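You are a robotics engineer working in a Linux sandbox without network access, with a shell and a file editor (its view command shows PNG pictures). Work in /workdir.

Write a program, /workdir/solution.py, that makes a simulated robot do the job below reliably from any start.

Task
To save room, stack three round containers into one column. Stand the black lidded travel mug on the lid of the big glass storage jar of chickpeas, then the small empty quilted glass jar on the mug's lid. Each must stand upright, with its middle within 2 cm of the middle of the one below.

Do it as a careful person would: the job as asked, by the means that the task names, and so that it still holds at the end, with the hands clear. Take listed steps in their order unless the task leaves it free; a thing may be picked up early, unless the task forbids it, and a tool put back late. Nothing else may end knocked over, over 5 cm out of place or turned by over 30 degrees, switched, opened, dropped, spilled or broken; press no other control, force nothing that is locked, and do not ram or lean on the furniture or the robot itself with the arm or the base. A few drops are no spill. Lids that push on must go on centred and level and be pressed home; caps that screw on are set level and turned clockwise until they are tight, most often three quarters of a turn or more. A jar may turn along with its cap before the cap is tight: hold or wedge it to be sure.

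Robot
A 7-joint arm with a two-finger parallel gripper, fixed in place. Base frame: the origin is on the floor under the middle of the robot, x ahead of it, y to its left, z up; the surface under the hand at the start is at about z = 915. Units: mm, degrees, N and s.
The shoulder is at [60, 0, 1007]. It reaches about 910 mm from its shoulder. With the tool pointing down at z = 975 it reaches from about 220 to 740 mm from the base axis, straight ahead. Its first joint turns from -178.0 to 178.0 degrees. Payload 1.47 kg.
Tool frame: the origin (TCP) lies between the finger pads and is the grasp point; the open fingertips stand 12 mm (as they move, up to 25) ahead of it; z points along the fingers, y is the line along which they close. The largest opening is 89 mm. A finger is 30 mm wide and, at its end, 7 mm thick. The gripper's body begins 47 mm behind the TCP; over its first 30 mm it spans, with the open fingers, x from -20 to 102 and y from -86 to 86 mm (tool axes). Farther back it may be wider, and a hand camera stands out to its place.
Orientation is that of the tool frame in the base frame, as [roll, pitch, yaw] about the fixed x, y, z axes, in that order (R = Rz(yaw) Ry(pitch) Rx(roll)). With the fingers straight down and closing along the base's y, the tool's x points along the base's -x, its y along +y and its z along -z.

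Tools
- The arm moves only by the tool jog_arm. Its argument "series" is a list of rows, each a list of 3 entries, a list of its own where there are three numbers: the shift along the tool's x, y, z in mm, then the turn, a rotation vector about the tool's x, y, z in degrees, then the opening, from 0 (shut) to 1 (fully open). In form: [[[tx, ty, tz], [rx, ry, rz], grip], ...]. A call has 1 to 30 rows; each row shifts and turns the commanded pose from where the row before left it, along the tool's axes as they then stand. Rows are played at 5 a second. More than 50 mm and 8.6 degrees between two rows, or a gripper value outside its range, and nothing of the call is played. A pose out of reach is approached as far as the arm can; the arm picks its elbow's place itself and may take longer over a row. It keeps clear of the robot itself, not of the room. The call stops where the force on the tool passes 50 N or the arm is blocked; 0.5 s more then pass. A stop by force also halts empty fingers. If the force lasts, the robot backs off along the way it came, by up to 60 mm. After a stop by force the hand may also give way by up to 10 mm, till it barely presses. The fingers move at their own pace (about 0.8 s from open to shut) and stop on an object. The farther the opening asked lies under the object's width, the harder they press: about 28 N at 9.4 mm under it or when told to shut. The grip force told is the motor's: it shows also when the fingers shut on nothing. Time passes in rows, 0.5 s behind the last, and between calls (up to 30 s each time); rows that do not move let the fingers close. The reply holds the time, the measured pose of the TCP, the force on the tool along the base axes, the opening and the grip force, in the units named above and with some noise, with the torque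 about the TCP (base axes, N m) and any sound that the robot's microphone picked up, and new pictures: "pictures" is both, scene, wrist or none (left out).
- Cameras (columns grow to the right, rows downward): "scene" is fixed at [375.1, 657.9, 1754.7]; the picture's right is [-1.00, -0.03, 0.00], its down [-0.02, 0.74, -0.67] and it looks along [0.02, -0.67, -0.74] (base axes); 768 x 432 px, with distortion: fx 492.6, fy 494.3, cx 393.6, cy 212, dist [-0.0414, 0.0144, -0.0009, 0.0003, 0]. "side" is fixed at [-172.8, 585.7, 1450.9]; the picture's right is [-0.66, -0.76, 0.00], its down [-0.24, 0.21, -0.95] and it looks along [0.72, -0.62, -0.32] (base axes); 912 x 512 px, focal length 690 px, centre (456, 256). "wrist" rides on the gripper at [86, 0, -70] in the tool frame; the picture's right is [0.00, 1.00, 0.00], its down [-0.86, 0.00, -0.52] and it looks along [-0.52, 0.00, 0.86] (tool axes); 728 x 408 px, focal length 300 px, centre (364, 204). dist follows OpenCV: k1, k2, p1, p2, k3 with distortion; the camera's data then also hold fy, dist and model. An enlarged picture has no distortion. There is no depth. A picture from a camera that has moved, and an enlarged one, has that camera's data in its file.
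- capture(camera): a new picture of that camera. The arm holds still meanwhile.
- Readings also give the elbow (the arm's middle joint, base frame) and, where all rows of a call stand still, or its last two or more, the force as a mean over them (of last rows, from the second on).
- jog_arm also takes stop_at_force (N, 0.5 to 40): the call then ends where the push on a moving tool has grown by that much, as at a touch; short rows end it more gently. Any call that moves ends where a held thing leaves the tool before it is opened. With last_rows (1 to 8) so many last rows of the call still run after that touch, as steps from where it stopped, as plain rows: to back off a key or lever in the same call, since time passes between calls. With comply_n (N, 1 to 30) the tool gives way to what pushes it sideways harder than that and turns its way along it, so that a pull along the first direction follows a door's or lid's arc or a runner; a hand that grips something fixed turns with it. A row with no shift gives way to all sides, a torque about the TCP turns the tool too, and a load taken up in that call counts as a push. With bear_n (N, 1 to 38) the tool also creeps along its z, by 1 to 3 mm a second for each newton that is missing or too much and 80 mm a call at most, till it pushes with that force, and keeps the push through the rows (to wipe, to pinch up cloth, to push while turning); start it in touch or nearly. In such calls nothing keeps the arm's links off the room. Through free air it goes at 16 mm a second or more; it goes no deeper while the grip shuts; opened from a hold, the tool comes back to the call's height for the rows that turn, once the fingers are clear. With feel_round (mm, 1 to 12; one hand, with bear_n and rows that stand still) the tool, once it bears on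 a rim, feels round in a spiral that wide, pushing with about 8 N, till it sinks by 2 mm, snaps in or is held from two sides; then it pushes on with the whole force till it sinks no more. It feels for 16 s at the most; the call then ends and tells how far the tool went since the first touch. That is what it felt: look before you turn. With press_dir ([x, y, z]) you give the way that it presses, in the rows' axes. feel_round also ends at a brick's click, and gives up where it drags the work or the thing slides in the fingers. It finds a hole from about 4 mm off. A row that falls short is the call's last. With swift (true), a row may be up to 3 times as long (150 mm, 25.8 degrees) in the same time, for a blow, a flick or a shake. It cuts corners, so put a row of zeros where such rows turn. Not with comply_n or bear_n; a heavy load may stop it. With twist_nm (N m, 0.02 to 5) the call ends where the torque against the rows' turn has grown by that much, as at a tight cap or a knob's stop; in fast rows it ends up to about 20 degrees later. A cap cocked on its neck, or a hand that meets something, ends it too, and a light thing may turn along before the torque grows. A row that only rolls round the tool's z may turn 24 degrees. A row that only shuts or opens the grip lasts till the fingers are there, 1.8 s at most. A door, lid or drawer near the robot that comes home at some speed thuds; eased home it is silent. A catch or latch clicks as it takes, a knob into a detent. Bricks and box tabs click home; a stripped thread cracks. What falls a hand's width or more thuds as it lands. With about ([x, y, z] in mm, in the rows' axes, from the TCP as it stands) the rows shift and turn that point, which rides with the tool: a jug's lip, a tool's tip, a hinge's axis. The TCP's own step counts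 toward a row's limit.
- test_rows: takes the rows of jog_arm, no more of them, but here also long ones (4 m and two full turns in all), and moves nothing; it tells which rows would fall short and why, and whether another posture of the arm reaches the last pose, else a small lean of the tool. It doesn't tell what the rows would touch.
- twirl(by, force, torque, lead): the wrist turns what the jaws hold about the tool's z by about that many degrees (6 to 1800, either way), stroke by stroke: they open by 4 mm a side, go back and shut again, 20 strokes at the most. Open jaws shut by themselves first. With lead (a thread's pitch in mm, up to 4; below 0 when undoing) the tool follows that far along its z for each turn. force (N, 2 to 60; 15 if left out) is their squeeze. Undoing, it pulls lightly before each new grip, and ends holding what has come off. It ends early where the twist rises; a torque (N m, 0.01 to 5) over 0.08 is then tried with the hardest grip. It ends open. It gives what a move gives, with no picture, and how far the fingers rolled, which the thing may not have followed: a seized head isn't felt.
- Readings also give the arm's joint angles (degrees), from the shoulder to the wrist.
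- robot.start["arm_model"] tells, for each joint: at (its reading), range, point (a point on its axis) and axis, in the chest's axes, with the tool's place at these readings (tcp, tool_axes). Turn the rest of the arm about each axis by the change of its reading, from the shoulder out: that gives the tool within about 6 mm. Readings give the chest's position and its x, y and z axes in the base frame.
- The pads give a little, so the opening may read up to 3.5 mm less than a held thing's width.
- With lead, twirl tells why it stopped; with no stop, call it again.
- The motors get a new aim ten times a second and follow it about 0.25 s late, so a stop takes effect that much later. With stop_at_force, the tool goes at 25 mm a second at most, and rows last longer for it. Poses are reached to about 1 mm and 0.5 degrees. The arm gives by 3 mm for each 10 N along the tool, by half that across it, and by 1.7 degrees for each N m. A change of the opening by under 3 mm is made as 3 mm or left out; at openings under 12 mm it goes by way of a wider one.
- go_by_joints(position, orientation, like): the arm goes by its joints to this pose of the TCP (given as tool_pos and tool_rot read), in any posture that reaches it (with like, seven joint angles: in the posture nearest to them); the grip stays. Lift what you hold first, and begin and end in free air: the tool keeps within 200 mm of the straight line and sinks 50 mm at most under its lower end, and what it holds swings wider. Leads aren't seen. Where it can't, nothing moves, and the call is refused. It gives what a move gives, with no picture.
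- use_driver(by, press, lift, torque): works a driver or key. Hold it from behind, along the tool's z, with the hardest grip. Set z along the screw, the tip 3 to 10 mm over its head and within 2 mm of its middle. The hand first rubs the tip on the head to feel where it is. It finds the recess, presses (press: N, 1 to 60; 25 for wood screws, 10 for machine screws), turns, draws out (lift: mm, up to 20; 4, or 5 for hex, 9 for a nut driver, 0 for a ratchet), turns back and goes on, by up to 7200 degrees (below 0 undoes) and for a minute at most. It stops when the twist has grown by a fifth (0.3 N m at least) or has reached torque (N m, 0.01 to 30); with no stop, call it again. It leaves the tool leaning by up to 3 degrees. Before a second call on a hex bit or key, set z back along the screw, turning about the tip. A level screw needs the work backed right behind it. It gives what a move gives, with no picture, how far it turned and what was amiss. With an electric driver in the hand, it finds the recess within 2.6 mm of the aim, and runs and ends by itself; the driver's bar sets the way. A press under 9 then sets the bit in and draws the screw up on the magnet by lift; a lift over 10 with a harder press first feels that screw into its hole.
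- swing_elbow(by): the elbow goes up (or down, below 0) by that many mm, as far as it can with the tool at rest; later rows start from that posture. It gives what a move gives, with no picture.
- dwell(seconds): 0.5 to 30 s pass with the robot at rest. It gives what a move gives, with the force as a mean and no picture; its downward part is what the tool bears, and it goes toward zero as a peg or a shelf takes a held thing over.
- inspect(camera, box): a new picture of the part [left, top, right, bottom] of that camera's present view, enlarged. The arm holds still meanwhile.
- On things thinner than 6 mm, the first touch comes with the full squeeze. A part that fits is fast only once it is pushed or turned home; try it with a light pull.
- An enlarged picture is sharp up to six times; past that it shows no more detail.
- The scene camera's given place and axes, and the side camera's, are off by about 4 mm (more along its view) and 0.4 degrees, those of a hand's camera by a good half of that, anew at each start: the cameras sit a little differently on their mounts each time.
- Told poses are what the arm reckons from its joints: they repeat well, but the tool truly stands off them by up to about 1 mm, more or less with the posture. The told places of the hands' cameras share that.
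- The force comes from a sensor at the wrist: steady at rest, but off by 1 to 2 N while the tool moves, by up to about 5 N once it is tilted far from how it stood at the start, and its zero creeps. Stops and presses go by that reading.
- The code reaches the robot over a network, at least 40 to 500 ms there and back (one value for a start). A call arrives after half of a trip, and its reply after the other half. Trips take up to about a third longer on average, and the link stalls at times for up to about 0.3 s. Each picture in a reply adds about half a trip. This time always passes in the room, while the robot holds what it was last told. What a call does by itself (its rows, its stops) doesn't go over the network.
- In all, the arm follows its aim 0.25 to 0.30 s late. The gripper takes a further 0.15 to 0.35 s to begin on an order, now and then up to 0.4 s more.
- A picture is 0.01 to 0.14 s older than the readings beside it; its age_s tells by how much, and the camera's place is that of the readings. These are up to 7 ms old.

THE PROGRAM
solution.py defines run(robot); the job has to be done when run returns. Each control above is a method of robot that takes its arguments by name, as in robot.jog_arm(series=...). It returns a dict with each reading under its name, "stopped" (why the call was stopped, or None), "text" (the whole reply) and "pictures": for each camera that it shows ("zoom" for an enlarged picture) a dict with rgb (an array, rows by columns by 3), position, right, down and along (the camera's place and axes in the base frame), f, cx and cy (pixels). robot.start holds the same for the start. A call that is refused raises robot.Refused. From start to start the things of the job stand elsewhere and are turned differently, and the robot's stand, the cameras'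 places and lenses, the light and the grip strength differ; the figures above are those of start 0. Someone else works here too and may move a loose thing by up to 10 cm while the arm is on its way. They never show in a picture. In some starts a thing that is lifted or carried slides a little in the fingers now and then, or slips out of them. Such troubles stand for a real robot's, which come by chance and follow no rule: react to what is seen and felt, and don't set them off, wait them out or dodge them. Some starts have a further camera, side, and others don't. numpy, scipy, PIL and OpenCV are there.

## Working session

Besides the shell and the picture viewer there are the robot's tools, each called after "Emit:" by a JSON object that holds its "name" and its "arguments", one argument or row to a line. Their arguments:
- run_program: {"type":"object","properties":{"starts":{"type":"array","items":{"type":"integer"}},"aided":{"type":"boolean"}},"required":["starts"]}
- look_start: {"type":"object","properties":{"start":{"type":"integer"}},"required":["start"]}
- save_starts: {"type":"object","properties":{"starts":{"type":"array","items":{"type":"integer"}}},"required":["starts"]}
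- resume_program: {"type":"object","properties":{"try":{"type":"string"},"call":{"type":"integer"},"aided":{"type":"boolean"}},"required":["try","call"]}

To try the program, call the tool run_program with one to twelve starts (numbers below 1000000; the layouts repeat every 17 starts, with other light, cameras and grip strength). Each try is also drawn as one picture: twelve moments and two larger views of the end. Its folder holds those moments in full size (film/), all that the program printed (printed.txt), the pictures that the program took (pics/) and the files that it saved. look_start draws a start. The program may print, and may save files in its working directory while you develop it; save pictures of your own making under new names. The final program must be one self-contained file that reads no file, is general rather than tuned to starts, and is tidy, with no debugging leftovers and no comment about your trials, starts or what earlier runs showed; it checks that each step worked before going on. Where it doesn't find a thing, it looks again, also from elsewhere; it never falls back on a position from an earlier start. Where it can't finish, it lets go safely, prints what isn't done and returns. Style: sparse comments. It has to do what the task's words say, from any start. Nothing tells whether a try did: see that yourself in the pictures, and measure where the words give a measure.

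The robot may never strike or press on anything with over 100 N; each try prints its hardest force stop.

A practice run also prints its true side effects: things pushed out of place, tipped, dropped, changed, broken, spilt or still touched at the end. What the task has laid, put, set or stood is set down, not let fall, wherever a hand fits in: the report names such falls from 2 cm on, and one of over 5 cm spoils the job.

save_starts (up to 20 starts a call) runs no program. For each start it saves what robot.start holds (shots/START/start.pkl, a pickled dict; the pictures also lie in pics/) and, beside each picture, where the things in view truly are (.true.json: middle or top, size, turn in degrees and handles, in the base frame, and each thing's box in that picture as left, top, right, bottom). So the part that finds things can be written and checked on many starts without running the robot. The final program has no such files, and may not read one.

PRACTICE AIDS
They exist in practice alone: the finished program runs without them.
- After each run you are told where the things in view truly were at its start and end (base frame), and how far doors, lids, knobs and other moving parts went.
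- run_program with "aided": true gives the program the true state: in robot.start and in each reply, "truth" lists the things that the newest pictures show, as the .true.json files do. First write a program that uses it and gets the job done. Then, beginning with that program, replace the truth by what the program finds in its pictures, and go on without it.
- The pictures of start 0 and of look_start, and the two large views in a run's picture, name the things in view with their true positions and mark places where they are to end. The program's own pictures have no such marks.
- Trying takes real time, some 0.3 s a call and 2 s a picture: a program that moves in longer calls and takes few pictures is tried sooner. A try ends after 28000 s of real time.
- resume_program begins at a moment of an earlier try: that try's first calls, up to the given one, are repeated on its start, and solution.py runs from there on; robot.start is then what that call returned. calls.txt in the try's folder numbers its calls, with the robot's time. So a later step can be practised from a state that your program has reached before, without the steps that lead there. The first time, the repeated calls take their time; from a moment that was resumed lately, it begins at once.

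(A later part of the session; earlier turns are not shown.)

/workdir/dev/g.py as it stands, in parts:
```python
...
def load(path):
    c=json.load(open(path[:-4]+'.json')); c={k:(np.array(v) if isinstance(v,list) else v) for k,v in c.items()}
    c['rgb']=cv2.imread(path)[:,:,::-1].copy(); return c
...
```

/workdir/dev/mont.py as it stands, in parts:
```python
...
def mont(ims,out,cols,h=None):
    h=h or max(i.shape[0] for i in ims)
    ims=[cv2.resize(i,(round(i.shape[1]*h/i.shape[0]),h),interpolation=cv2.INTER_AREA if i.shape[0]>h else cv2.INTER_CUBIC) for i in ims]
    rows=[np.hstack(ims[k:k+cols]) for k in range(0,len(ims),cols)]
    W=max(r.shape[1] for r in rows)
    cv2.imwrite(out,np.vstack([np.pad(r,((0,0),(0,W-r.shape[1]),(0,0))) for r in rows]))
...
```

```bash
cd /workdir; cat solution.py; for f in wrap.py show.py replay.py ed.py exp.py mont.py t7.py; do echo "#### $f"; cat dev/$f; done
```

```text
import sys
sys.path.insert(0,'/workdir/dev')
import wrap
def run(robot): wrap.run(robot)
#### wrap.py
import sys,pickle,inspect,traceback,importlib
sys.path.insert(0,'/workdir/dev')
import numpy as np
import prog
class Proxy:
    def __init__(s,r):
        s._r=r; s.start=r.start; s.Refused=r.Refused; s.log=[('start',dict(r.start))]; s.truth={t['name']:t for t in r.start.get('truth',[])}
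    def __getattr__(s,n):
        f=getattr(s._r,n)
        def call(**kw):
            st=[fr.function for fr in inspect.stack(0)[1:7] if fr.filename.endswith(('prog.py','sab.py')) and fr.function not in('run','stack','look','move','go')]
            r=f(**kw); s.log.append(('/'.join(st[::-1]) or n,dict(r)))
            for t in r.get('truth',[]): s.truth[t['name']]=t
            return r
        return call
def run(robot,hook=None):
    p=Proxy(robot)
    if hook: hook(prog,p)
    try: prog.run(p)
    finally: pickle.dump(p.log,open('out.pkl','wb'))
#### show.py
import sys,pickle
d=sys.argv[1]; a=int(sys.argv[2]) if len(sys.argv)>2 else 0; b=int(sys.argv[3]) if len(sys.argv)>3 else 999
for k,(tag,r) in enumerate(pickle.load(open(d+'/out.pkl','rb'))):
    if not a<=k<=b: continue
    tr={t['name'][0]:(tuple(int(x) for x in t['centre']),t.get('tilt')) for t in r.get('truth',[]) if t['name'] in ('travel mug','glass storage jar','quilted glass jar')}
    trs=' '.join(f'{k}{v[0]}{v[1]}' for k,v in tr.items()).replace(', ',',')
    if 'tool_pos' not in r: print(k,tag,'PIC' if r.get('pictures') else r['text'][:90].replace('\n',' '),trs); continue
    extra=[l for l in r['text'].split('\n') if not l.startswith(('t:','tool_','force','moment','width','grasp','joint','elbow','chest','mean'))]
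    print(k,f"{tag:6} {r['t']:5.1f}",r['tool_pos'],r['force'],r['width'],r['grasp_force'],trs,[e[:60] for e in extra] or "")
#### replay.py
"""Replays a logged try through prog (must be the same decisions) and lists the vision results."""
import sys,pickle,numpy as np,importlib.util,io,contextlib
np.set_printoptions(precision=1,suppress=True,linewidth=200)
NM={'travel mug':('travel mug',76.5),'quilted jar':('quilted glass jar',49),'storage jar':('glass storage jar',82)}
class End(Exception): pass
class Fake:
    class Refused(Exception): pass
    def __init__(s,log): s.log=log; s.k=0; s.start=log[0][1]; s.truth={t['name']:t for t in s.start.get('truth',[])}; s.pic=None
    def __getattr__(s,n):
        def call(**kw):
            s.k+=1
            if s.k>=len(s.log): raise End
            r=s.log[s.k][1]
            if n=='go_by_joints' and 'tool_pos' not in r: s.k-=1; raise s.Refused
            for t in r.get('truth',[]): s.truth[t['name']]=t
            if 'wrist' in r.get('pictures',{}): s.pic=r['pictures']['wrist']
            return r
        return call
def record(d,src='/workdir/dev/prog.py'):
    spec=importlib.util.spec_from_file_location('P',src); P=importlib.util.module_from_spec(spec); sys.modules['P']=P; spec.loader.exec_module(P)
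    f=Fake(pickle.load(open(d+'/out.pkl','rb'))); out=[]; depth=[0]
    def wrap(name):
        g=getattr(P,name)
        def h(view,*a,**k):
            depth[0]+=1; r=g(view,*a,**k); depth[0]-=1
            if depth[0]==0:
                kind=a[0] if name=='search' else a[0].kind; t=f.truth[NM[kind.name][0]]
                T=lambda x: x and (x.base,x.axis,x.score)
                out.append(dict(run=d.split('/')[-1],k=f.k,tag=f.log[f.k][0],fn=name,kind=kind.name,pic=f.pic,pos=view.position,free=view.free>0,arg=a[1:] if name=='search' else T(a[0]),res=T(r),truth=t))
            return r
        setattr(P,name,h)
    wrap('search'); wrap('refit')
    try:
        with contextlib.redirect_stdout(io.StringIO()): P.run(f)
    except End: pass
    return out
def err(e,res):
    b,a,sc=res; return (b+a*NM[e['kind']][1]-e['truth']['centre'])
if __name__=='__main__':
    for d in sys.argv[1:]:
        out=record(d); pickle.dump(out,open(d+'/vis.pkl','wb'))
#### ed.py
s=open('/workdir/dev/prog.py').read()
def rep(a,b,n=1):
    global s
    assert s.count(a)==n,(a,s.count(a))
    s=s.replace(a,b)
def between(a,b,new):
    global s
    assert s.count(a)==1,(a,s.count(a))
    i=s.index(a); j=s.index(b,i+1) if b else len(s)
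    s=s[:i]+new+s[j:]
def save(): open('/workdir/dev/prog.py','w').write(s)
#### exp.py
import sys
sys.path.insert(0,'/workdir/dev')
import numpy as np, prog
from prog import *
def jog(a,target,step,**kw):
    r=a.robot.jog_arm(series=a.rows(path([a.pose,target],step)[:30]),pictures='scene',**kw); a.note(r,a.pose[4])
    print(r['t'],r['tool_pos'],r['force'],r['width'],r['grasp_force'],r.get('heard'),(r['stopped'] or '')[:70],[(t['name'][0],[int(c) for c in t['centre']],t.get('tilt')) for t in r['truth'] if t['name'] in('travel mug','lid','quilted glass jar') and np.hypot(t['centre'][0]-a.pose[0],t['centre'][1]-a.pose[1])<200])
    return r
#### mont.py
import sys,cv2,numpy as np
def mont(ims,out,cols,h=None):
    h=h or max(i.shape[0] for i in ims)
    ims=[cv2.resize(i,(round(i.shape[1]*h/i.shape[0]),h),interpolation=cv2.INTER_AREA if i.shape[0]>h else cv2.INTER_CUBIC) for i in ims]
    rows=[np.hstack(ims[k:k+cols]) for k in range(0,len(ims),cols)]
    W=max(r.shape[1] for r in rows)
    cv2.imwrite(out,np.vstack([np.pad(r,((0,0),(0,W-r.shape[1]),(0,0))) for r in rows]))
if __name__=='__main__':
    mont([cv2.imread(f) for f in sys.argv[4:]],sys.argv[1],int(sys.argv[2]),int(sys.argv[3]))
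#### t7.py
import pickle,glob,sys,collections
from replay import *
S=collections.defaultdict(list)
for f in sorted(glob.glob(f'../runs/{sys.argv[1]}*/vis.pkl')):
    for e in pickle.load(open(f,'rb')):
        if e['res'] is None: print(e['run'],e['k'],e['tag'],e['fn'],e['kind'],None); continue
        d=err(e,e['res']); sc=e['res'][2]
        if np.linalg.norm(d)>5 or sc<.3 or e['truth'].get('tilt',0)>20: print(e['run'],e['k'],e['tag'],e['fn'],e['kind'],d,round(sc,2),'tilt',e['truth'].get('tilt'),'' if e['res'][1][2]>.9 else ('az',round(np.degrees(np.arctan2(*e['res'][1][1::-1]))),e['truth']['yaw']))
        else:
            R=np.array(e['pic']['right']); S[e['tag'],e['fn'],e['kind']].append([d@np.cross([0,0,1],R),d@R,sc*100])
for k,v in sorted(S.items()): v=np.array(v); print(k,len(v),v.mean(0),v.std(0),v[:,2].min().round())
```

```bash
cd /workdir; sed -n 370,425p dev/prog.py; python dev/show.py runs/012_start64 | cut -c1-220
```

```text
@dataclass(frozen=True)
class Grip:
    """A hold on a thing's upper end, with the fingers leaning toward its base."""
    kind: Kind
    lean: float
    short: float = 0.0  # the TCP stays this far short of the thing's axis

    @cached_property
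    def hang(self):
        """How far the TCP is from the base when the palm just clears the top."""
        lean = np.radians(self.lean)
        return max(h - (PALM - (r - self.short) * np.cos(lean)) / np.sin(lean) for h, r in self.kind.profile)

    def standing(self, base, heading):
        return np.r_[base + self.hang * UP - self.short * level(heading), self.lean, heading]

    def hover(self, support):
        """A height at which the thing clears a support, however far it has slid in the fingers."""
        return support.top[2] + self.kind.height + 22

    def resting(self, support, side):
        """The pose that stands the thing on a support, with the hand turned to one side if need be."""
        swings = range(30 if self.lean < 30 else 0, 76, 15)  # a level hand straight ahead would flip the wrist
        poses = [self.standing(support.top, radial(support.top) + side * swing) for swing in swings]
        return poses[np.argmin([strain(pose) + 0.2 * swing for pose, swing in zip(poses, swings)])]

    def pose(self, thing, heading):
        if thing.upright:
            return self.standing(thing.base, heading)
        tcp = thing.base + self.hang * thing.axis + self.short * UP
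        return np.r_[tcp, 90 + self.lean, azimuth_of(thing.axis, heading)]

    def held(self, pose):
        axes, lean = tool_axes(pose), np.radians(self.lean)
        axis, inward = axes @ [np.cos(lean), 0, -np.sin(lean)], axes @ [np.sin(lean), 0, np.cos(lean)]
        return Thing(self.kind, pose[:3] + self.short * inward - self.hang * axis, axis)

    def balls(self):
        lean, radius = np.radians(self.lean), self.kind.radius
        return [(-t * np.cos(lean), 0, t * np.sin(lean), radius) for t in np.linspace(0, self.hang - 20, 4)]


# The mug is taken from the side, below its lid, which is wider than its body and only pushed on.
GRIPS = {MUG: [Grip(MUG, 10, 5)], GLASS: [Grip(GLASS, lean) for lean in (50, 45, 55, 40, 60, 35, 65, 70)]}


@dataclass
class Plan:
    grip: Grip
    side: float  # +1 where the hand points left of the way out from the shoulder, else -1
    route: list  # poses from the travelling height down toward the thing
    grasp: np.ndarray
    cost: float

    @property
0 start    0.0 [295.9, -122.2, 1279.8] [0.0, 0.0, 0.0] 88.8 0.0 t(424,248,991)0 g(651,-41,997)0 q(413,-51,964)0 
1 unfold   6.8 [295.8, -122.3, 1279.8] [0.1, -0.1, 0.3] 88.8 0.0 t(424,248,991)0 g(651,-41,997)0 q(413,-51,964)0 
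2 unfold   7.8 [296.2, -122.0, 1280.5] [-0.1, 0.0, 0.1] 88.8 0.1 t(424,248,991)0 g(651,-41,997)0 q(413,-51,964)0 
3 unfold  10.2 [349.9, -0.0, 1329.2] [0.5, -0.5, 0.2] 88.8 0.0 t(424,248,991)0 g(651,-41,997)0 q(413,-51,964)0 
4 unfold  11.3 [349.9, 0.4, 1329.4] [0.3, -0.5, 0.2] 88.8 0.0 t(424,248,991)0 g(651,-41,997)0 q(413,-51,964)0 
5 find PIC t(424,248,991)0 g(651,-41,997)0 q(413,-51,964)0
6 find PIC t(424,248,991)0 g(651,-41,997)0 q(413,-51,964)0
7 pick/choose_plan/reaches every row is in reach t(424,248,991)0 g(651,-41,997)0 q(413,-51,964)0
8 pick/choose_plan/reaches every row is in reach t(424,248,991)0 g(651,-41,997)0 q(413,-51,964)0
9 pick    14.2 [349.7, 0.3, 1330.6] [0.1, -0.5, 0.0] 88.8 0.0 t(424,248,991)0 g(651,-41,997)0 q(413,-51,964)0 
10 pick    17.6 [323.0, 267.3, 1329.0] [0.4, -1.0, 0.3] 88.8 0.1 t(424,248,991)0 g(651,-41,997)0 q(413,-51,964)0 
11 pick    20.2 [322.4, 265.9, 1060.3] [0.3, -0.7, 0.3] 88.8 0.0 t(424,248,991)0 g(651,-41,997)0 q(413,-51,964)0 
12 pick/track PIC t(424,248,991)0 g(651,-41,997)0 q(413,-51,964)0
13 pick    21.9 [363.4, 258.8, 1053.2] [-0.1, -0.8, 0.1] 88.8 0.0 t(424,248,991)0 g(651,-41,997)0 q(413,-51,964)0 
14 pick/track PIC t(424,248,991)0 g(651,-41,997)0 q(413,-51,964)0
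15 pick    25.5 [421.9, 248.2, 1042.8] [0.2, -1.1, 0.5] 88.8 0.1 t(424,248,991)0 g(651,-41,997)0 q(413,-51,964)0 
16 pick/fingers  27.3 [421.8, 248.0, 1042.7] [-0.2, -0.7, 0.5] 79.2 27.8 t(424,248,991)0 g(651,-41,997)0 q(413,-51,964)0 
17 pick    33.3 [420.7, 249.1, 1172.3] [0.5, -1.0, -2.6] 78.0 27.9 t(409,251,1112)10 g(651,-41,997)0 q(413,-51,964)0 
18 pick/withdraw  35.6 [324.0, 266.4, 1329.2] [0.5, -0.8, -2.7] 78.0 27.3 t(312,269,1269)10 g(651,-41,997)0 q(413,-51,964)0 
19 place/sight  38.1 [542.6, 262.8, 1293.3] [0.2, -0.8, -2.6] 78.0 27.3 t(531,264,1233)10 g(651,-41,997)0 q(413,-51,964)0 
20 place/sight/track PIC t(530,264,1233)10 g(651,-41,997)0 q(413,-51,964)0
21 place   41.6 [649.2, -37.5, 1292.7] [0.0, -0.9, -2.8] 77.2 25.8 t(640,-30,1232)10 g(651,-41,997)0 q(413,-51,964)0 
22 place/set_down  44.8 [649.9, -37.7, 1247.0] [-0.1, -1.3, -2.4] 77.2 25.7 t(640,-31,1186)10 g(651,-41,997)0 q(413,-51,964)0 
23 place/set_down  49.1 [649.0, -37.2, 1235.8] [0.1, -1.5, 0.3] 77.2 26.5 t(640,-31,1175)9 g(651,-41,997)0 q(413,-51,964)0 ['stopped in row 18: the force on the tool changed by as much ']
24 place/set_down  51.0 [648.5, -37.6, 1235.8] [0.1, -1.2, 1.1] 77.2 26.0 t(640,-31,1175)9 g(651,-41,997)0 q(413,-51,964)0 ['stopped in row 6: the force on the tool changed by as much a']
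25 place/release/fingers  53.3 [648.7, -37.7, 1235.4] [0.2, -1.4, -2.0] 88.8 0.0 t(635,-31,1175)9 g(651,-41,997)0 q(413,-51,964)0 
26 place/release  55.7 [587.3, 4.7, 1248.2] [0.0, -1.1, -0.2] 88.8 0.0 t(599,-2,1170)14 g(651,-41,997)0 q(413,-51,964)0 
27 place/track PIC t(599,-3,1170)14 g(651,-41,997)0 q(413,-51,964)0
28 place   58.5 [507.4, -31.6, 1330.0] [0.3, -0.4, 0.1] 88.8 0.1 t(571,-1,992)0 g(652,-42,997)0 q(413,-51,964)0 ['heard: thud, thud']
29 place/track PIC t(571,-1,991)0 g(652,-42,997)0 q(413,-51,964)0
30 place PIC t(571,-1,991)0 g(652,-42,997)0 q(413,-51,964)0
31 find PIC t(571,-1,991)0 g(652,-42,997)0 q(413,-51,964)0
32 find PIC t(571,-1,991)0 g(652,-42,997)0 q(413,-51,964)0
33 pick/choose_plan/reaches every row is in reach t(571,-1,991)0 g(652,-42,997)0 q(413,-51,964)0
34 pick/choose_plan/reaches every row is in reach t(571,-1,991)0 g(652,-42,997)0 q(413,-51,964)0
35 pick    62.3 [507.5, -31.3, 1330.4] [0.2, -0.7, 0.0] 88.8 0.1 t(571,-1,991)0 g(652,-42,997)0 q(413,-51,964)0 
36 pick    64.8 [492.9, 64.8, 1329.8] [0.1, -1.0, 0.0] 88.8 0.0 t(571,-1,991)0 g(652,-42,997)0 q(413,-51,964)0 
37 pick    67.3 [493.5, 66.9, 1059.9] [0.0, -1.3, 0.1] 88.8 0.0 t(571,-1,991)0 g(652,-42,997)0 q(413,-51,964)0 
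38 pick/track PIC t(571,-1,991)0 g(652,-42,997)0 q(413,-51,964)0
39 pick    69.0 [523.9, 37.5, 1053.2] [-0.1, -1.0, 0.0] 88.8 0.1 t(571,-1,991)0 g(652,-42,997)0 q(413,-51,964)0 
40 pick/track PIC t(571,-1,991)0 g(652,-42,997)0 q(413,-51,964)0
41 pick    72.7 [567.9, 0.8, 1042.2] [-0.3, -1.1, -0.1] 88.8 0.0 t(571,-1,991)0 g(652,-42,997)0 q(413,-51,964)0 
42 pick/fingers  74.5 [567.9, 1.2, 1042.3] [-0.3, -1.0, 0.1] 78.5 28.0 t(571,-1,991)0 g(652,-42,997)0 q(413,-51,964)0 
43 pick    80.7 [568.2, 0.1, 1174.0] [-0.1, -1.1, -2.9] 78.0 27.4 t(563,6,1113)8 g(652,-42,997)0 q(413,-51,964)0 
44 pick/withdraw  82.9 [493.4, 64.6, 1328.7] [0.1, -1.3, -2.7] 78.0 27.6 t(488,70,1268)9 g(652,-42,997)0 q(413,-51,964)0 
45 place/sight  85.3 [544.8, 261.2, 1292.0] [0.1, -0.7, -2.7] 77.5 26.3 t(538,262,1231)10 g(652,-42,997)0 q(413,-51,964)0 
46 place/sight/track PIC t(537,262,1231)10 g(652,-42,997)0 q(413,-51,964)0
47 place   88.8 [647.7, -38.4, 1292.4] [-0.3, -1.3, -2.6] 77.5 26.7 t(643,-34,1231)10 g(652,-42,997)0 q(413,-51,964)0 
48 place/set_down  92.0 [648.3, -36.5, 1245.7] [-0.3, -1.1, -2.4] 77.5 26.5 t(643,-32,1184)10 g(652,-42,997)0 q(413,-51,964)0 
49 place/set_down  95.8 [649.3, -37.1, 1236.8] [-0.3, -1.0, 0.2] 77.5 26.7 t(644,-32,1175)10 g(652,-42,997)0 q(413,-51,964)0 ['stopped in row 15: the force on the tool changed by as much ']
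50 place/set_down  97.6 [648.9, -37.1, 1236.8] [0.2, -0.7, 0.9] 77.5 26.1 t(644,-32,1175)10 g(652,-42,997)0 q(413,-51,964)0 ['stopped in row 5: the force on the tool changed by as much a']
51 place/release/fingers  99.6 [648.9, -37.0, 1236.8] [-0.5, -1.1, 0.1] 88.8 0.1 t(637,-35,1174)6 g(652,-42,997)0 q(413,-51,964)0 
52 place/release 102.0 [588.1, 3.8, 1249.3] [0.1, -1.1, 0.1] 88.8 0.0 t(615,-28,1171)0 g(652,-42,997)0 q(413,-51,964)0 
53 place/track PIC t(615,-28,1171)0 g(652,-42,997)0 q(413,-51,964)0
54 place  104.9 [506.4, -30.3, 1329.8] [0.0, -0.7, 0.3] 88.8 0.1 t(615,-28,1171)0 g(652,-42,997)0 q(413,-51,964)0 
55 place/track PIC t(615,-28,1171)0 g(652,-42,997)0 q(413,-51,964)0
56 place PIC t(615,-28,1171)0 g(652,-42,997)0 q(413,-51,964)0
57 find PIC t(615,-28,1171)0 g(652,-42,997)0 q(413,-51,964)0
58 find   107.8 [533.3, -32.5, 1330.4] [-0.1, -0.6, 0.4] 88.8 0.0 t(615,-28,1171)0 g(652,-42,997)0 q(413,-51,964)0 
59 find PIC t(615,-28,1171)0 g(652,-42,997)0 q(413,-51,964)0
60 find   110.4 [357.4, 0.5, 1329.6] [0.4, -0.3, 0.0] 88.8 0.0 t(615,-28,1171)0 g(652,-42,997)0 q(413,-51,964)0 
61 find PIC t(615,-28,1171)0 g(652,-42,997)0 q(413,-51,964)0
62 find   113.4 [377.9, -188.0, 1330.9] [-0.1, -0.5, 0.3] 88.8 0.1 t(615,-28,1171)0 g(652,-42,997)0 q(413,-51,964)0 
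63 find PIC t(615,-28,1171)0 g(652,-42,997)0 q(413,-51,964)0
64 pick/choose_plan/reaches every row is in reach t(615,-28,1171)0 g(652,-42,997)0 q(413,-51,964)0
65 pick/choose_plan/reaches every row is in reach t(615,-28,1171)0 g(652,-42,997)0 q(413,-51,964)0
66 pick   115.7 [377.8, -187.5, 1331.0] [0.0, -0.5, 0.1] 88.8 0.0 t(615,-28,1171)0 g(652,-42,997)0 q(413,-51,964)0 
67 pick   118.1 [511.9, -24.2, 1330.7] [0.0, -0.8, 0.5] 88.8 0.1 t(615,-28,1171)0 g(652,-42,997)0 q(413,-51,964)0 
68 pick   119.7 [511.5, -22.8, 1239.3] [0.0, -0.6, 0.3] 88.8 0.1 t(615,-28,1171)0 g(652,-42,997)0 q(413,-51,964)0 
69 pick/track PIC t(615,-28,1171)0 g(652,-42,997)0 q(413,-51,964)0
70 pick   121.4 [553.9, -25.1, 1232.5] [-0.1, -0.8, 0.2] 88.8 0.1 t(615,-28,1171)0 g(652,-42,997)0 q(413,-51,964)0 
71 pick/track PIC t(615,-28,1171)0 g(652,-42,997)0 q(413,-51,964)0
72 pick   125.1 [612.2, -29.5, 1222.9] [0.2, -0.7, 0.3] 88.8 0.1 t(615,-28,1171)0 g(652,-42,997)0 q(413,-51,964)0 
73 pick/fingers 127.1 [611.9, -29.0, 1223.0] [-0.2, -0.3, 0.0] 77.5 27.9 t(616,-28,1171)0 g(652,-42,997)0 q(413,-51,964)0 
74 pick   132.3 [613.8, -29.1, 1330.0] [0.0, -1.2, -2.5] 77.5 28.3 t(617,-28,1279)0 g(652,-42,997)0 q(413,-51,964)0 
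75 pick/withdraw 134.1 [511.5, -23.2, 1330.1] [0.0, -0.9, -2.1] 77.5 28.1 t(515,-23,1278)1 g(652,-42,997)0 q(413,-51,964)0 
76 place/sight 137.1 [544.6, 259.8, 1292.0] [-0.3, -0.4, -2.6] 77.5 28.1 t(548,261,1240)0 g(652,-42,997)0 q(413,-51,964)0 
77 place/sight/track PIC t(548,260,1240)0 g(652,-42,997)0 q(413,-51,964)0
78 place  140.6 [647.8, -38.1, 1292.8] [-0.8, -1.0, -2.5] 77.5 27.8 t(653,-41,1234)4 g(652,-42,997)0 q(413,-51,964)0 
79 place/set_down 143.8 [648.7, -38.5, 1246.1] [-0.3, -1.0, -2.5] 77.5 28.0 t(653,-41,1187)3 g(652,-42,997)0 q(413,-51,964)0 
80 place/set_down 149.0 [648.3, -37.8, 1232.0] [0.1, -1.2, 0.7] 77.5 28.0 t(653,-40,1173)3 g(652,-42,997)0 q(413,-51,964)0 ['stopped in row 22: the force on the tool changed by as much ']
81 place/set_down 150.7 [648.3, -37.9, 1231.9] [-0.1, -1.3, 1.0] 77.5 27.6 t(653,-40,1173)3 g(652,-42,997)0 q(413,-51,964)0 ['stopped in row 4: the force on the tool changed by as much a']
82 place/release/fingers 152.5 [648.3, -37.9, 1231.8] [-0.6, -1.1, 0.3] 88.8 0.1 t(656,-43,1171)0 g(652,-42,997)0 q(413,-51,964)0 
83 place/release 154.9 [586.7, 3.2, 1244.8] [-0.2, -1.3, 0.5] 88.8 0.1 t(656,-43,1171)0 g(652,-42,997)0 q(413,-51,964)0 
84 place/track PIC t(656,-43,1171)0 g(652,-42,997)0 q(413,-51,964)0
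85 place  157.7 [507.5, -30.3, 1330.4] [-0.2, -0.8, 0.3] 88.8 0.1 t(656,-43,1171)0 g(652,-42,997)0 q(413,-51,964)0 
86 find PIC t(656,-43,1171)0 g(652,-42,997)0 q(413,-51,964)0
87 find PIC t(656,-43,1171)0 g(652,-42,997)0 q(413,-51,964)0
88 pick/choose_plan/reaches every row is in reach t(656,-43,1171)0 g(652,-42,997)0 q(413,-51,964)0
89 pick/choose_plan/reaches every row is in reach t(656,-43,1171)0 g(652,-42,997)0 q(413,-51,964)0
90 pick   160.8 [507.5, -30.3, 1330.3] [-0.1, -0.6, 0.4] 88.8 0.0 t(656,-43,1171)0 g(652,-42,997)0 q(413,-51,964)0 
91 pick   163.6 [366.4, -95.5, 1389.3] [-0.1, -0.2, 0.5] 88.8 0.0 t(656,-43,1171)0 g(652,-42,997)0 q(413,-51,964)0 
92 pick   166.6 [366.1, -94.7, 1066.6] [0.3, -0.2, 0.6] 88.8 0.1 t(656,-43,1171)0 g(652,-42,997)0 q(413,-51,964)0 
93 pick/track PIC t(656,-43,1171)0 g(652,-42,997)0 q(413,-51,964)0
94 pick   168.2 [383.4, -76.9, 1035.9] [-0.3, -0.3, 0.7] 88.8 0.0 t(656,-43,1171)0 g(652,-42,997)0 q(413,-51,964)0 
95 pick/track PIC t(656,-43,1171)0 g(652,-42,997)0 q(413,-51,964)0
96 pick   171.9 [412.5, -51.2, 988.8] [-0.2, -0.4, 0.7] 88.8 0.1 t(656,-43,1171)0 g(652,-42,997)0 q(413,-51,964)0 
97 pick/fingers 173.7 [412.2, -51.2, 989.1] [-0.4, -0.1, 0.7] 79.6 27.8 t(656,-43,1171)0 g(652,-42,997)0 q(413,-51,964)0 
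98 pick   179.9 [412.4, -51.2, 1119.3] [-0.2, 0.0, -1.3] 79.6 27.6 t(656,-43,1171)0 g(652,-42,997)0 q(413,-51,1094)0 
99 pick/withdraw 182.8 [366.9, -93.6, 1390.6] [0.2, -0.4, -1.5] 78.5 24.6 t(656,-43,1171)0 g(652,-42,997)0 q(368,-93,1365)0 
100 place/sight 185.5 [584.0, -236.7, 1391.1] [0.2, -0.9, -1.3] 78.5 25.4 t(656,-43,1171)0 g(652,-42,997)0 q(585,-237,1365)0 
101 place/sight/track PIC t(656,-43,1171)0 g(652,-42,997)0 q(585,-237,1365)0
102 place  188.3 [656.1, -44.5, 1390.2] [0.0, -0.9, -1.5] 78.5 24.9 t(656,-43,1171)0 g(652,-42,997)0 q(657,-45,1364)0 
103 place/set_down 190.3 [656.0, -45.1, 1368.2] [0.1, -0.6, -1.4] 78.5 25.1 t(656,-43,1171)0 g(652,-42,997)0 q(657,-45,1342)0 
104 place/set_down 197.1 [656.1, -45.1, 1345.4] [-0.3, -0.5, -1.1] 78.5 25.0 t(656,-43,1171)0 g(652,-42,997)0 q(657,-45,1319)0 
105 place/set_down 198.8 [656.0, -45.1, 1345.2] [-0.3, -0.8, 1.0] 78.5 24.7 t(656,-43,1171)0 g(652,-42,997)0 q(657,-45,1319)0 ['stopped in row 4: the force on the tool changed by as much a']
106 place/release/fingers 200.6 [656.0, -45.2, 1345.2] [0.2, -0.7, 0.3] 88.8 0.1 t(656,-43,1171)0 g(652,-42,997)0 q(657,-45,1319)0 
107 place/release 203.0 [607.7, -41.2, 1402.1] [-0.1, -0.3, 0.6] 88.8 0.0 t(656,-43,1171)0 g(652,-42,997)0 q(657,-45,1319)0 
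108 place/track PIC t(656,-43,1171)0 g(652,-42,997)0 q(657,-45,1319)0
109 place  205.1 [549.2, -36.6, 1419.5] [-0.1, -1.0, 0.7] 88.8 0.1 t(656,-43,1171)0 g(652,-42,997)0 q(657,-45,1319)0 
110 jog_arm 207.8 [309.1, -18.4, 1419.0] [0.0, -0.5, 0.3] 88.8 0.1 t(656,-43,1171)0 g(652,-42,997)0 q(657,-45,1319)0 
```

View /workdir/start0/pics/000_scene.png

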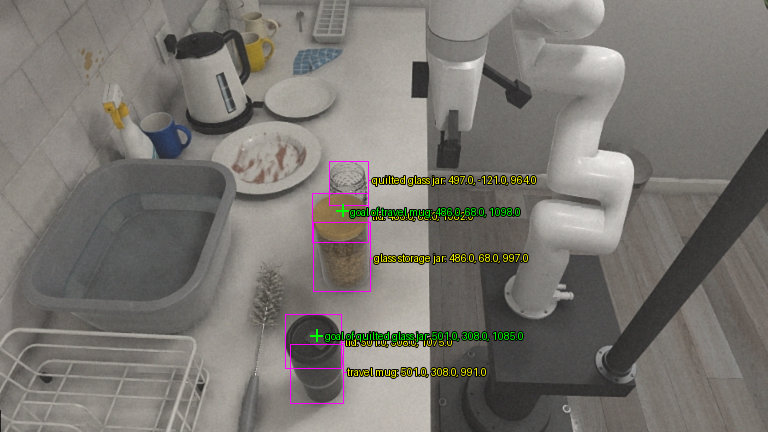

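```bash
cd /workdir/dev; cat > v1.py <<'E'
import pickle,sys,cv2,numpy as np
from mont import mont
ims=[]
for a in sys.argv[2:]:
    d,k=a.split(':'); log=pickle.load(open(f'../runs/{d}/out.pkl','rb'))
    for kk in k.split(','):
        p=log[int(kk)][1]['pictures']; im=(p.get('wrist') or p.get('zoom') or p.get('scene'))['rgb'][...,::-1].copy()
        cv2.putText(im,f'{d}:{kk}',(5,15),0,.5,(0,0,255),1); ims.append(im)
mont(ims,'/tmp/v.png',int(sys.argv[1]))
E
python v1.py 2 012_start64:20,46,77,101; python - <<'E'
import pickle
log=pickle.load(open('/workdir/runs/012_start64/out.pkl','rb'))
for k in (15,16,17,18,19,21,22,23,24,25,41,42,43,44,45,72,73,74,75,76,78,79,80): print(k,log[k][0],log[k][1]['force'],log[k][1]['moment'],log[k][1]['tool_rot'])
print(log[17][1]['text'])
print([t for t in log[20][1]['truth'] if t['name'] in('travel mug','lid')])
E
```

```text
15 pick [0.2, -1.1, 0.5] [0.05, 0.08, 0.15] [-178.1, -79.8, -12.9]
16 pick/fingers [-0.2, -0.7, 0.5] [0.03, 0.07, 0.11] [-178.2, -79.8, -12.8]
17 pick [0.5, -1.0, -2.6] [0.03, 0.01, 0.12] [179.0, -80.0, -9.7]
18 pick/withdraw [0.5, -0.8, -2.7] [0.03, 0.02, 0.09] [178.3, -79.8, -9.2]
19 place/sight [0.2, -0.8, -2.6] [0.02, 0.02, 0.12] [-178.2, -80.1, -5.6]
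21 place [0.0, -0.9, -2.8] [0.02, -0.03, 0.13] [-179.6, -79.9, -34.2]
22 place/set_down [-0.1, -1.3, -2.4] [0.06, 0.04, 0.17] [-179.6, -80.0, -34.2]
23 place/set_down [0.1, -1.5, 0.3] [0.03, -0.02, 0.19] [178.2, -80.4, -32.1]
24 place/set_down [0.1, -1.2, 1.1] [0.03, 0.04, 0.13] [-180.0, -80.4, -33.8]
25 place/release/fingers [0.2, -1.4, -2.0] [0.01, -0.03, 0.15] [-179.8, -80.5, -34.1]
41 pick [-0.3, -1.1, -0.1] [0.02, 0.0, 0.16] [177.7, -80.0, -38.1]
42 pick/fingers [-0.3, -1.0, 0.1] [0.05, 0.02, 0.14] [177.6, -80.0, -38.0]
43 pick [-0.1, -1.1, -2.9] [0.01, -0.03, 0.14] [-178.2, -80.1, -42.0]
44 pick/withdraw [0.1, -1.3, -2.7] [0.03, 0.01, 0.14] [-179.4, -79.9, -40.4]
45 place/sight [0.1, -0.7, -2.7] [0.02, 0.01, 0.1] [179.2, -79.8, -3.3]
72 pick [0.2, -0.7, 0.3] [0.02, 0.05, 0.1] [-179.5, -80.1, -3.4]
73 pick/fingers [-0.2, -0.3, 0.0] [-0.01, -0.02, 0.1] [179.8, -80.2, -2.6]
74 pick [0.0, -1.2, -2.5] [0.04, 0.05, 0.16] [179.8, -80.0, -3.0]
75 pick/withdraw [0.0, -0.9, -2.1] [0.03, 0.11, 0.12] [179.2, -79.7, -2.0]
76 place/sight [-0.3, -0.4, -2.6] [0.01, 0.04, 0.08] [-179.6, -80.1, -4.4]
78 place [-0.8, -1.0, -2.5] [0.07, 0.04, 0.2] [-179.3, -80.2, -34.9]
79 place/set_down [-0.3, -1.0, -2.5] [0.07, 0.04, 0.17] [178.9, -79.8, -33.3]
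80 place/set_down [0.1, -1.2, 0.7] [0.06, 0.07, 0.12] [178.9, -79.8, -32.7]
t: 33.3
tool_pos: [420.7, 249.1, 1172.3]
tool_rot: [179.0, -80.0, -9.7]
force: [0.5, -1.0, -2.6]
moment: [0.03, 0.01, 0.12]
width: 78.0
grasp_force: 27.9
joint angles: [12.4, -39.8, 36.1, 141.5, -69.0, 44.7, 102.8]
elbow: [-98.1, -3.0, 1258.9]
joints allow a turn about the tool's z of: [60.0, -280.0]
chest position: [-0.0, -0.2, 1007.0]
chest axes: [[1.0, 0.0, 0.0], [0.0, 1.0, 0.0], [0.0, 0.0, 1.0]]
[{'name': 'travel mug', 'centre': [530.0, 264.0, 1233.0], 'size': [80.0, 78.0, 153.0], 'yaw': 25.0, 'tilt': 10, 'foot_top_z': [1149.0, 1318.0]}, {'name': 'lid', 'centre': [545.0, 263.0, 1316.0], 'size': [82.0, 82.0, 30.0], 'yaw': 25.0, 'tilt': 10, 'foot_top_z': [1291.0, 1340.0]}, {'name': 'lid', 'centre': [651.0, -41.0, 1082.0], 'size': [100.0, 100.0, 25.0], 'yaw': 12.0, 'tilt': 0, 'foot_top_z': [1069.0, 1095.0]}]
```

View /tmp/v.png

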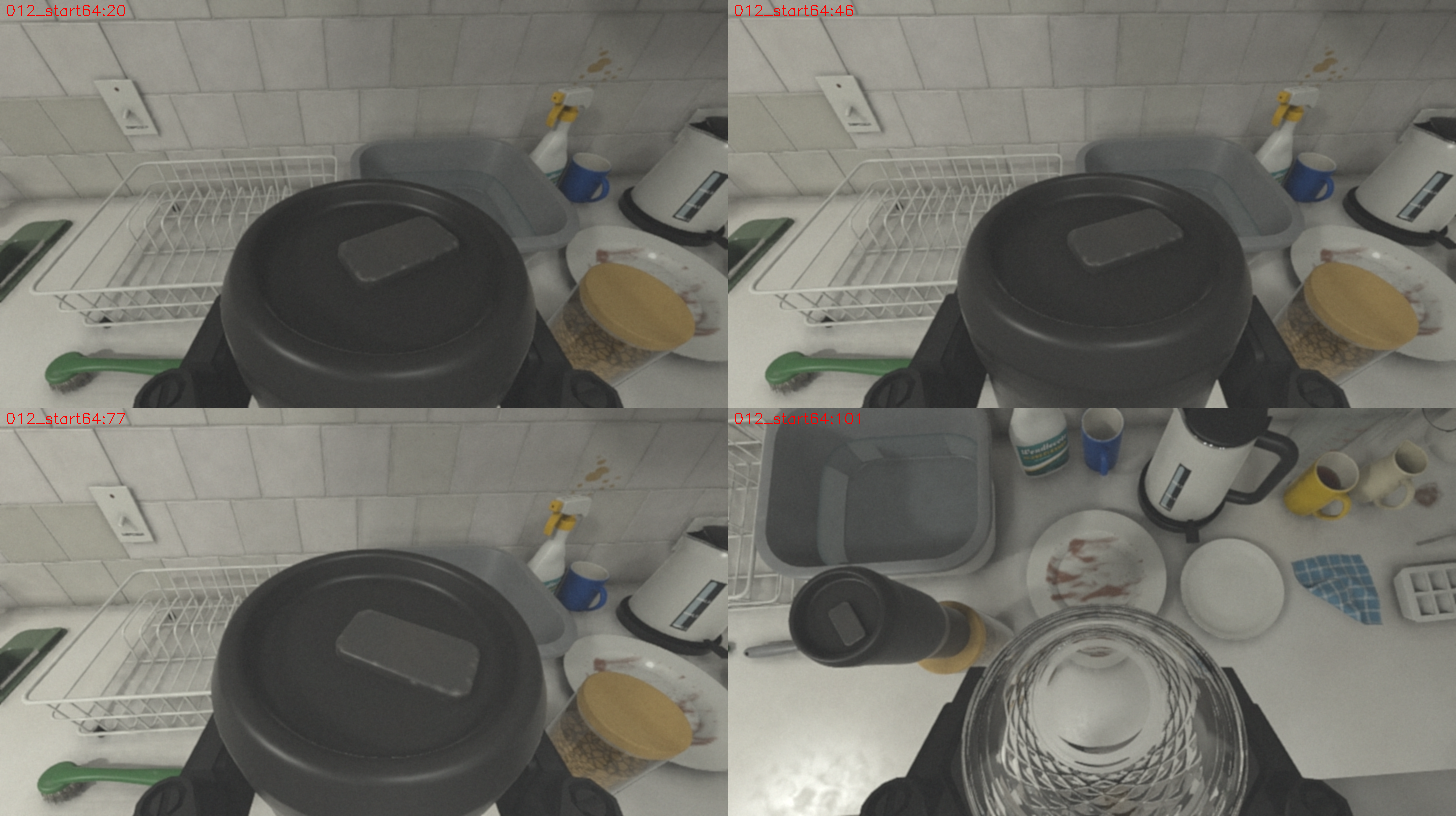

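```bash
cd /workdir/dev; cat kin.py; cat t6.py; python - <<'E'
import pickle,glob,numpy as np
np.set_printoptions(precision=0,suppress=True,linewidth=200)
for f in sorted(glob.glob('/workdir/shots/*/start.pkl'))[:24]:
    s=pickle.load(open(f,'rb')); p=s['pictures']['scene']; print(f.split('/')[-2],np.array(p['position']),np.round(np.array(p['along'])*100),round(p['f']),p['rgb'].shape,list(s['pictures']))
print(s['arm_model'])
E
```

```text
import numpy as np, pickle
from scipy.spatial.transform import Rotation as Rot
def tool_axes(pitch, heading):
    p,h=np.radians([pitch,heading])
    z=np.array([np.cos(p)*np.cos(h),np.cos(p)*np.sin(h),-np.sin(p)])
    x=np.array([np.sin(p)*np.cos(h),np.sin(p)*np.sin(h),np.cos(p)])
    return np.column_stack([x,np.cross(z,x),z])
class Arm:
    def __init__(s,start):
        m=start['arm_model']; s.at=np.array(m['at']); s.rng=np.array(m['range']); s.pt=np.array(m['point'])+start['chest position']
        s.ax=np.array(m['axis']); s.ax/=np.linalg.norm(s.ax,axis=1)[:,None]; s.tcp=np.array(m['tcp'])+start['chest position']; s.R=np.array(m['tool_axes']).T
    def fk(s,q):
        R=np.eye(3);t=np.zeros(3);P=[];A=[]
        for i in range(7):
            P.append(R@s.pt[i]+t);A.append(R@s.ax[i])
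            Ri=Rot.from_rotvec(s.ax[i]*np.radians(q[i]-s.at[i])).as_matrix()
            t=R@(s.pt[i]-Ri@s.pt[i])+t;R=R@Ri
        return R@s.tcp+t,R@s.R,np.array(P),np.array(A)
    def ik(s,p,R,q0):
        q=np.array(q0,float)
        for it in range(100):
            c,Rc,P,A=s.fk(q)
            e=np.r_[p-c,200*Rot.from_matrix(R@Rc.T).as_rotvec()]
            if np.linalg.norm(e)<.3: return q
            J=np.vstack([np.cross(A,c-P).T,200*A.T])
            dq=np.degrees(J.T@np.linalg.solve(J@J.T+100*np.eye(6),e))
            q=np.clip(q+dq*min(1,15/np.abs(dq).max()),s.rng[:,0],s.rng[:,1])
        return None
if __name__=='__main__':
    np.set_printoptions(precision=0,suppress=True)
    a=Arm(pickle.load(open('shots/0/start.pkl','rb')))
    print(a.fk(np.zeros(7)))
    for p in (0,15,30,45,55,65,75,90):
        print('pitch',p)
        for x,z in ((350,1060),(350,985),(450,985),(600,985),(750,985),(430,1270),(670,1270),(430,1365),(560,1365),(670,1365),(720,1365)):
            print('   ',x,z,a.ik(np.array([x,0,z]),tool_axes(p,0),[0,-20,0,60,0,40,0]))
import sys,json
sys.path.insert(0,'/workdir/dev')
from prog import *
np.set_printoptions(precision=0,suppress=True)
for k in range(17):
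    t={x['name']:np.r_[x['centre'][:2],915] for x in json.load(open(f'/workdir/shots/{k}/pics/000_scene.true.json'))['things']}
    try: j=Thing(JAR,t['glass storage jar'],UP); m=Thing(MUG,t['travel mug'],UP); g=Thing(GLASS,t['quilted glass jar'],UP)
    except KeyError: continue
    out=[]
    for th,su,obs in (m,j,[j,g]),(g,Thing(MUG,j.top,UP),[j,Thing(MUG,j.top,UP)]):
        r=[]
        for p in plans(th,su,1330):
            gap=min(clearance([*p.route,backed(p.grasp,100),p.grasp],HAND,obs),clearance([p.grasp,p.lifted,*p.route[::-1]],np.vstack([p.grip.balls(),HAND]),obs))
            r.append((p.cost+3*max(25-gap,0),gap,p))
        c,gap,p=min(r,key=lambda e:e[0]); rest=p.grip.resting(su,p.side)
        out.append(f"r{apart(th.base,SHOULDER):.0f} lean {p.grip.lean} swing {p.grasp[4]-radial(th.base):.0f} head {p.grasp[4]:.0f} gap {gap:.0f} strain {strain(p.grasp):.0f} | r{apart(su.base,SHOULDER):.0f} sw {rest[4]-radial(su.base):.0f} {strain(rest):.0f}")
    print(k,'   '.join(out))
0 [ 375.  658. 1755.] [  2. -67. -74.] 493 (432, 768, 3) ['scene', 'wrist', 'side']
1 [ 952.  526. 1646.] [-63. -55. -55.] 567 (432, 768, 3) ['scene', 'wrist', 'side']
10 [  68.  498. 1795.] [ 47. -46. -75.] 533 (432, 768, 3) ['scene', 'wrist', 'side']
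11 [ 673.  961. 1978.] [-28. -68. -67.] 567 (432, 768, 3) ['scene', 'wrist', 'side']
12 [ 186. -624. 2099.] [ 14.  60. -79.] 567 (432, 768, 3) ['scene', 'wrist', 'side']
13 [ 865.  595. 1656.] [-52. -65. -55.] 567 (432, 768, 3) ['scene', 'wrist', 'side']
14 [ 783.  593. 1609.] [-41. -72. -56.] 567 (432, 768, 3) ['scene', 'wrist', 'side']
15 [ -38.  655. 1635.] [ 53. -65. -54.] 527 (432, 768, 3) ['scene', 'wrist', 'side']
16 [ 524.  529. 1860.] [-21. -51. -83.] 449 (432, 768, 3) ['scene', 'wrist', 'side']
2 [ 578.  446. 1932.] [-18. -47. -87.] 489 (432, 768, 3) ['scene', 'wrist', 'side']
3 [ 656. -836. 2107.] [-21.  57. -80.] 547 (432, 768, 3) ['scene', 'wrist', 'side']
4 [ 555.  572. 1772.] [-23. -60. -77.] 557 (432, 768, 3) ['scene', 'wrist', 'side']
5 [ 345.  444. 1770.] [ -6. -65. -76.] 567 (432, 768, 3) ['scene', 'wrist', 'side']
6 [ 737. -804. 2108.] [-35.  53. -77.] 514 (432, 768, 3) ['scene', 'wrist', 'side']
7 [ 618.  800. 1966.] [-19. -68. -71.] 567 (432, 768, 3) ['scene', 'wrist', 'side']
8 [  63.  321. 1779.] [ 46. -45. -76.] 567 (432, 768, 3) ['scene', 'wrist', 'side']
9 [ 306. -536. 1715.] [  9.  72. -69.] 433 (432, 768, 3) ['scene', 'wrist', 'side']
{'at': [65.21, -33.07, -28.0, 85.49, -17.8, 123.21, -148.79], 'range': [[-175.0, 175.0], [-116.0, 118.0], [-175.0, 175.0], [-3.0, 181.0], [-175.0, 175.0], [-95.0, 178.0], [-175.0, 175.0]], 'point': [[60.0, 0.0, 0.0], [60.0, 0.0, 0.0], [-7.0, -145.1, 245.5], [31.6, -120.2, 270.8], [254.8, -12.6, 519.7], [254.8, -12.6, 519.7], [319.6, 26.7, 422.6]], 'axis': [[0.0, 0.0, 1.0], [-0.9078, 0.4193, 0.0], [-0.2288, -0.4954, 0.838], [-0.6365, 0.7274, 0.2562], [0.7162, 0.4344, 0.5462], [-0.5187, 0.855, 0.0002], [-0.0016, -0.0007, -1.0]], 'slides': [False, False, False, False, False, False, False], 'tcp': [319.4, 26.6, 272.8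], 'tool_axes': [[-1.0, -0.0005, 0.0016], [-0.0005, 1.0, -0.0007], [-0.0016, -0.0007, -1.0]]}
```

```bash
cd /workdir/dev; python - <<'E'
import pickle,glob,numpy as np
from scipy.spatial.transform import Rotation as R
np.set_printoptions(precision=0,suppress=True,linewidth=200)
# in-hand changes of every hold in the logged tries
for f in sorted(glob.glob('/workdir/runs/0*/out.pkl')):
    try: log=pickle.load(open(f,'rb'))
    except Exception as e: continue
    if not isinstance(log,list) or not isinstance(log[0],tuple): continue
    ref=None; out=[]
    for k,e in enumerate(log):
        r=e[1]
        if not isinstance(r,dict) or 'tool_pos' not in r or 'truth' not in r: continue
        tr={t['name']:t for t in r['truth']}
        if r['grasp_force']<10: ref=None; continue
        A=R.from_euler('xyz',r['tool_rot'],degrees=True).as_matrix()
        if ref is None:
            c=[(np.linalg.norm(np.array(tr[n]['centre'])-r['tool_pos']),n) for n in ('travel mug','quilted glass jar') if n in tr]
            if not c: continue
            n=min(c)[1]; ref=(n,(np.array(tr[n]['centre'])-r['tool_pos'])@A,r['t'],r['tool_pos'][2]); last=np.zeros(3); continue
        n=ref[0]
        if n not in tr: continue
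        d=(np.array(tr[n]['centre'])-r['tool_pos'])@A-ref[1]
        if np.linalg.norm(d-last)>4.5: out.append(f"[{k} {e[0][-10:]} {n[0]} dt{r['t']-ref[2]:.0f} dz{r['tool_pos'][2]-ref[3]:.0f} {d} tilt{tr[n].get('tilt')} w{r['width']}]"); last=d
    if out: print(f.split('/')[-2],' '.join(out)[:420])
E
```

```text
004_start1 [27 up q dt6 dz384 [-3. -1.  4.] tilt3 w78.5] [28 carry q dt9 dz384 [-7. -0.  8.] tilt5 w78.5]
004_start2 [25 lift q dt2 dz-1 [-3.  4. -9.] tilt10 w5.3] [27 up q dt8 dz322 [-5. -0. -6.] tilt9 w5.6]
005_start14 [23 up q dt6 dz399 [-3. -0.  4.] tilt1 w78.5]
007_start30 [19 lace/sight t dt11 dz265 [-288.   61.  150.] tilt92 w80.1] [21 place t dt14 dz224 [-311. -150.   81.] tilt86 w80.1] [22 e/set_down t dt16 dz203 [-299. -151.   65.] tilt86 w80.1] [23 e/set_down t dt23 dz180 [-282. -154.   46.] tilt86 w80.1] [24 e/set_down t dt26 dz171 [-277. -151.   41.] tilt86 w80.1] [25 e/withdraw t dt27 dz224 [-310. -152.   84.] tilt86 w80.1] [26 lace/sight t dt30 dz264 [-280. -359.  160.] tilt8
008_start36 [46 place q dt15 dz400 [-5. -1.  6.] tilt1 w78.5]
008_start47 [18 pick t dt6 dz130 [-129.    5.   21.] tilt0 w80.5] [19 k/withdraw t dt8 dz287 [-267.    4.  144.] tilt0 w80.5] [20 lace/sight t dt10 dz225 [-247.    3. -102.] tilt0 w80.5] [22 place t dt13 dz226 [-266. -270. -205.] tilt0 w80.5] [23 e/set_down t dt15 dz204 [-246. -267. -210.] tilt0 w80.0] [24 e/set_down t dt22 dz180 [-223. -267. -213.] tilt0 w80.0] [25 e/set_down t dt24 dz172 [-213. -271. -215.] tilt0 w80.0] [26 e/
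012_start115 [16 pick t dt6 dz132 [-33.  -0.   6.] tilt1 w80.5]
012_start62 [16 pick t dt6 dz129 [-11.   0.  -8.] tilt9 w77.5] [43 lace/sight t dt9 dz72 [-5.  0. -2.] tilt1 w77.2] [72 e/set_down q dt21 dz363 [-5. -0.  4.] tilt2 w78.4]
012_start64 [17 pick t dt6 dz130 [-11.   0. -12.] tilt10 w78.0] [43 pick t dt6 dz132 [-12.  -0. -10.] tilt8 w78.0] [78 place t dt14 dz70 [-6.  1.  3.] tilt4 w77.5]
012_start66 [238 e/set_down q dt21 dz393 [-2. -2.  4.] tilt10 w78.3] [258 lace/sight q dt7 dz47 [-3.  0.  5.] tilt1 w78.3]
012_start76 [54 k/withdraw q dt9 dz399 [-4.  1.  5.] tilt1 w78.3]
```

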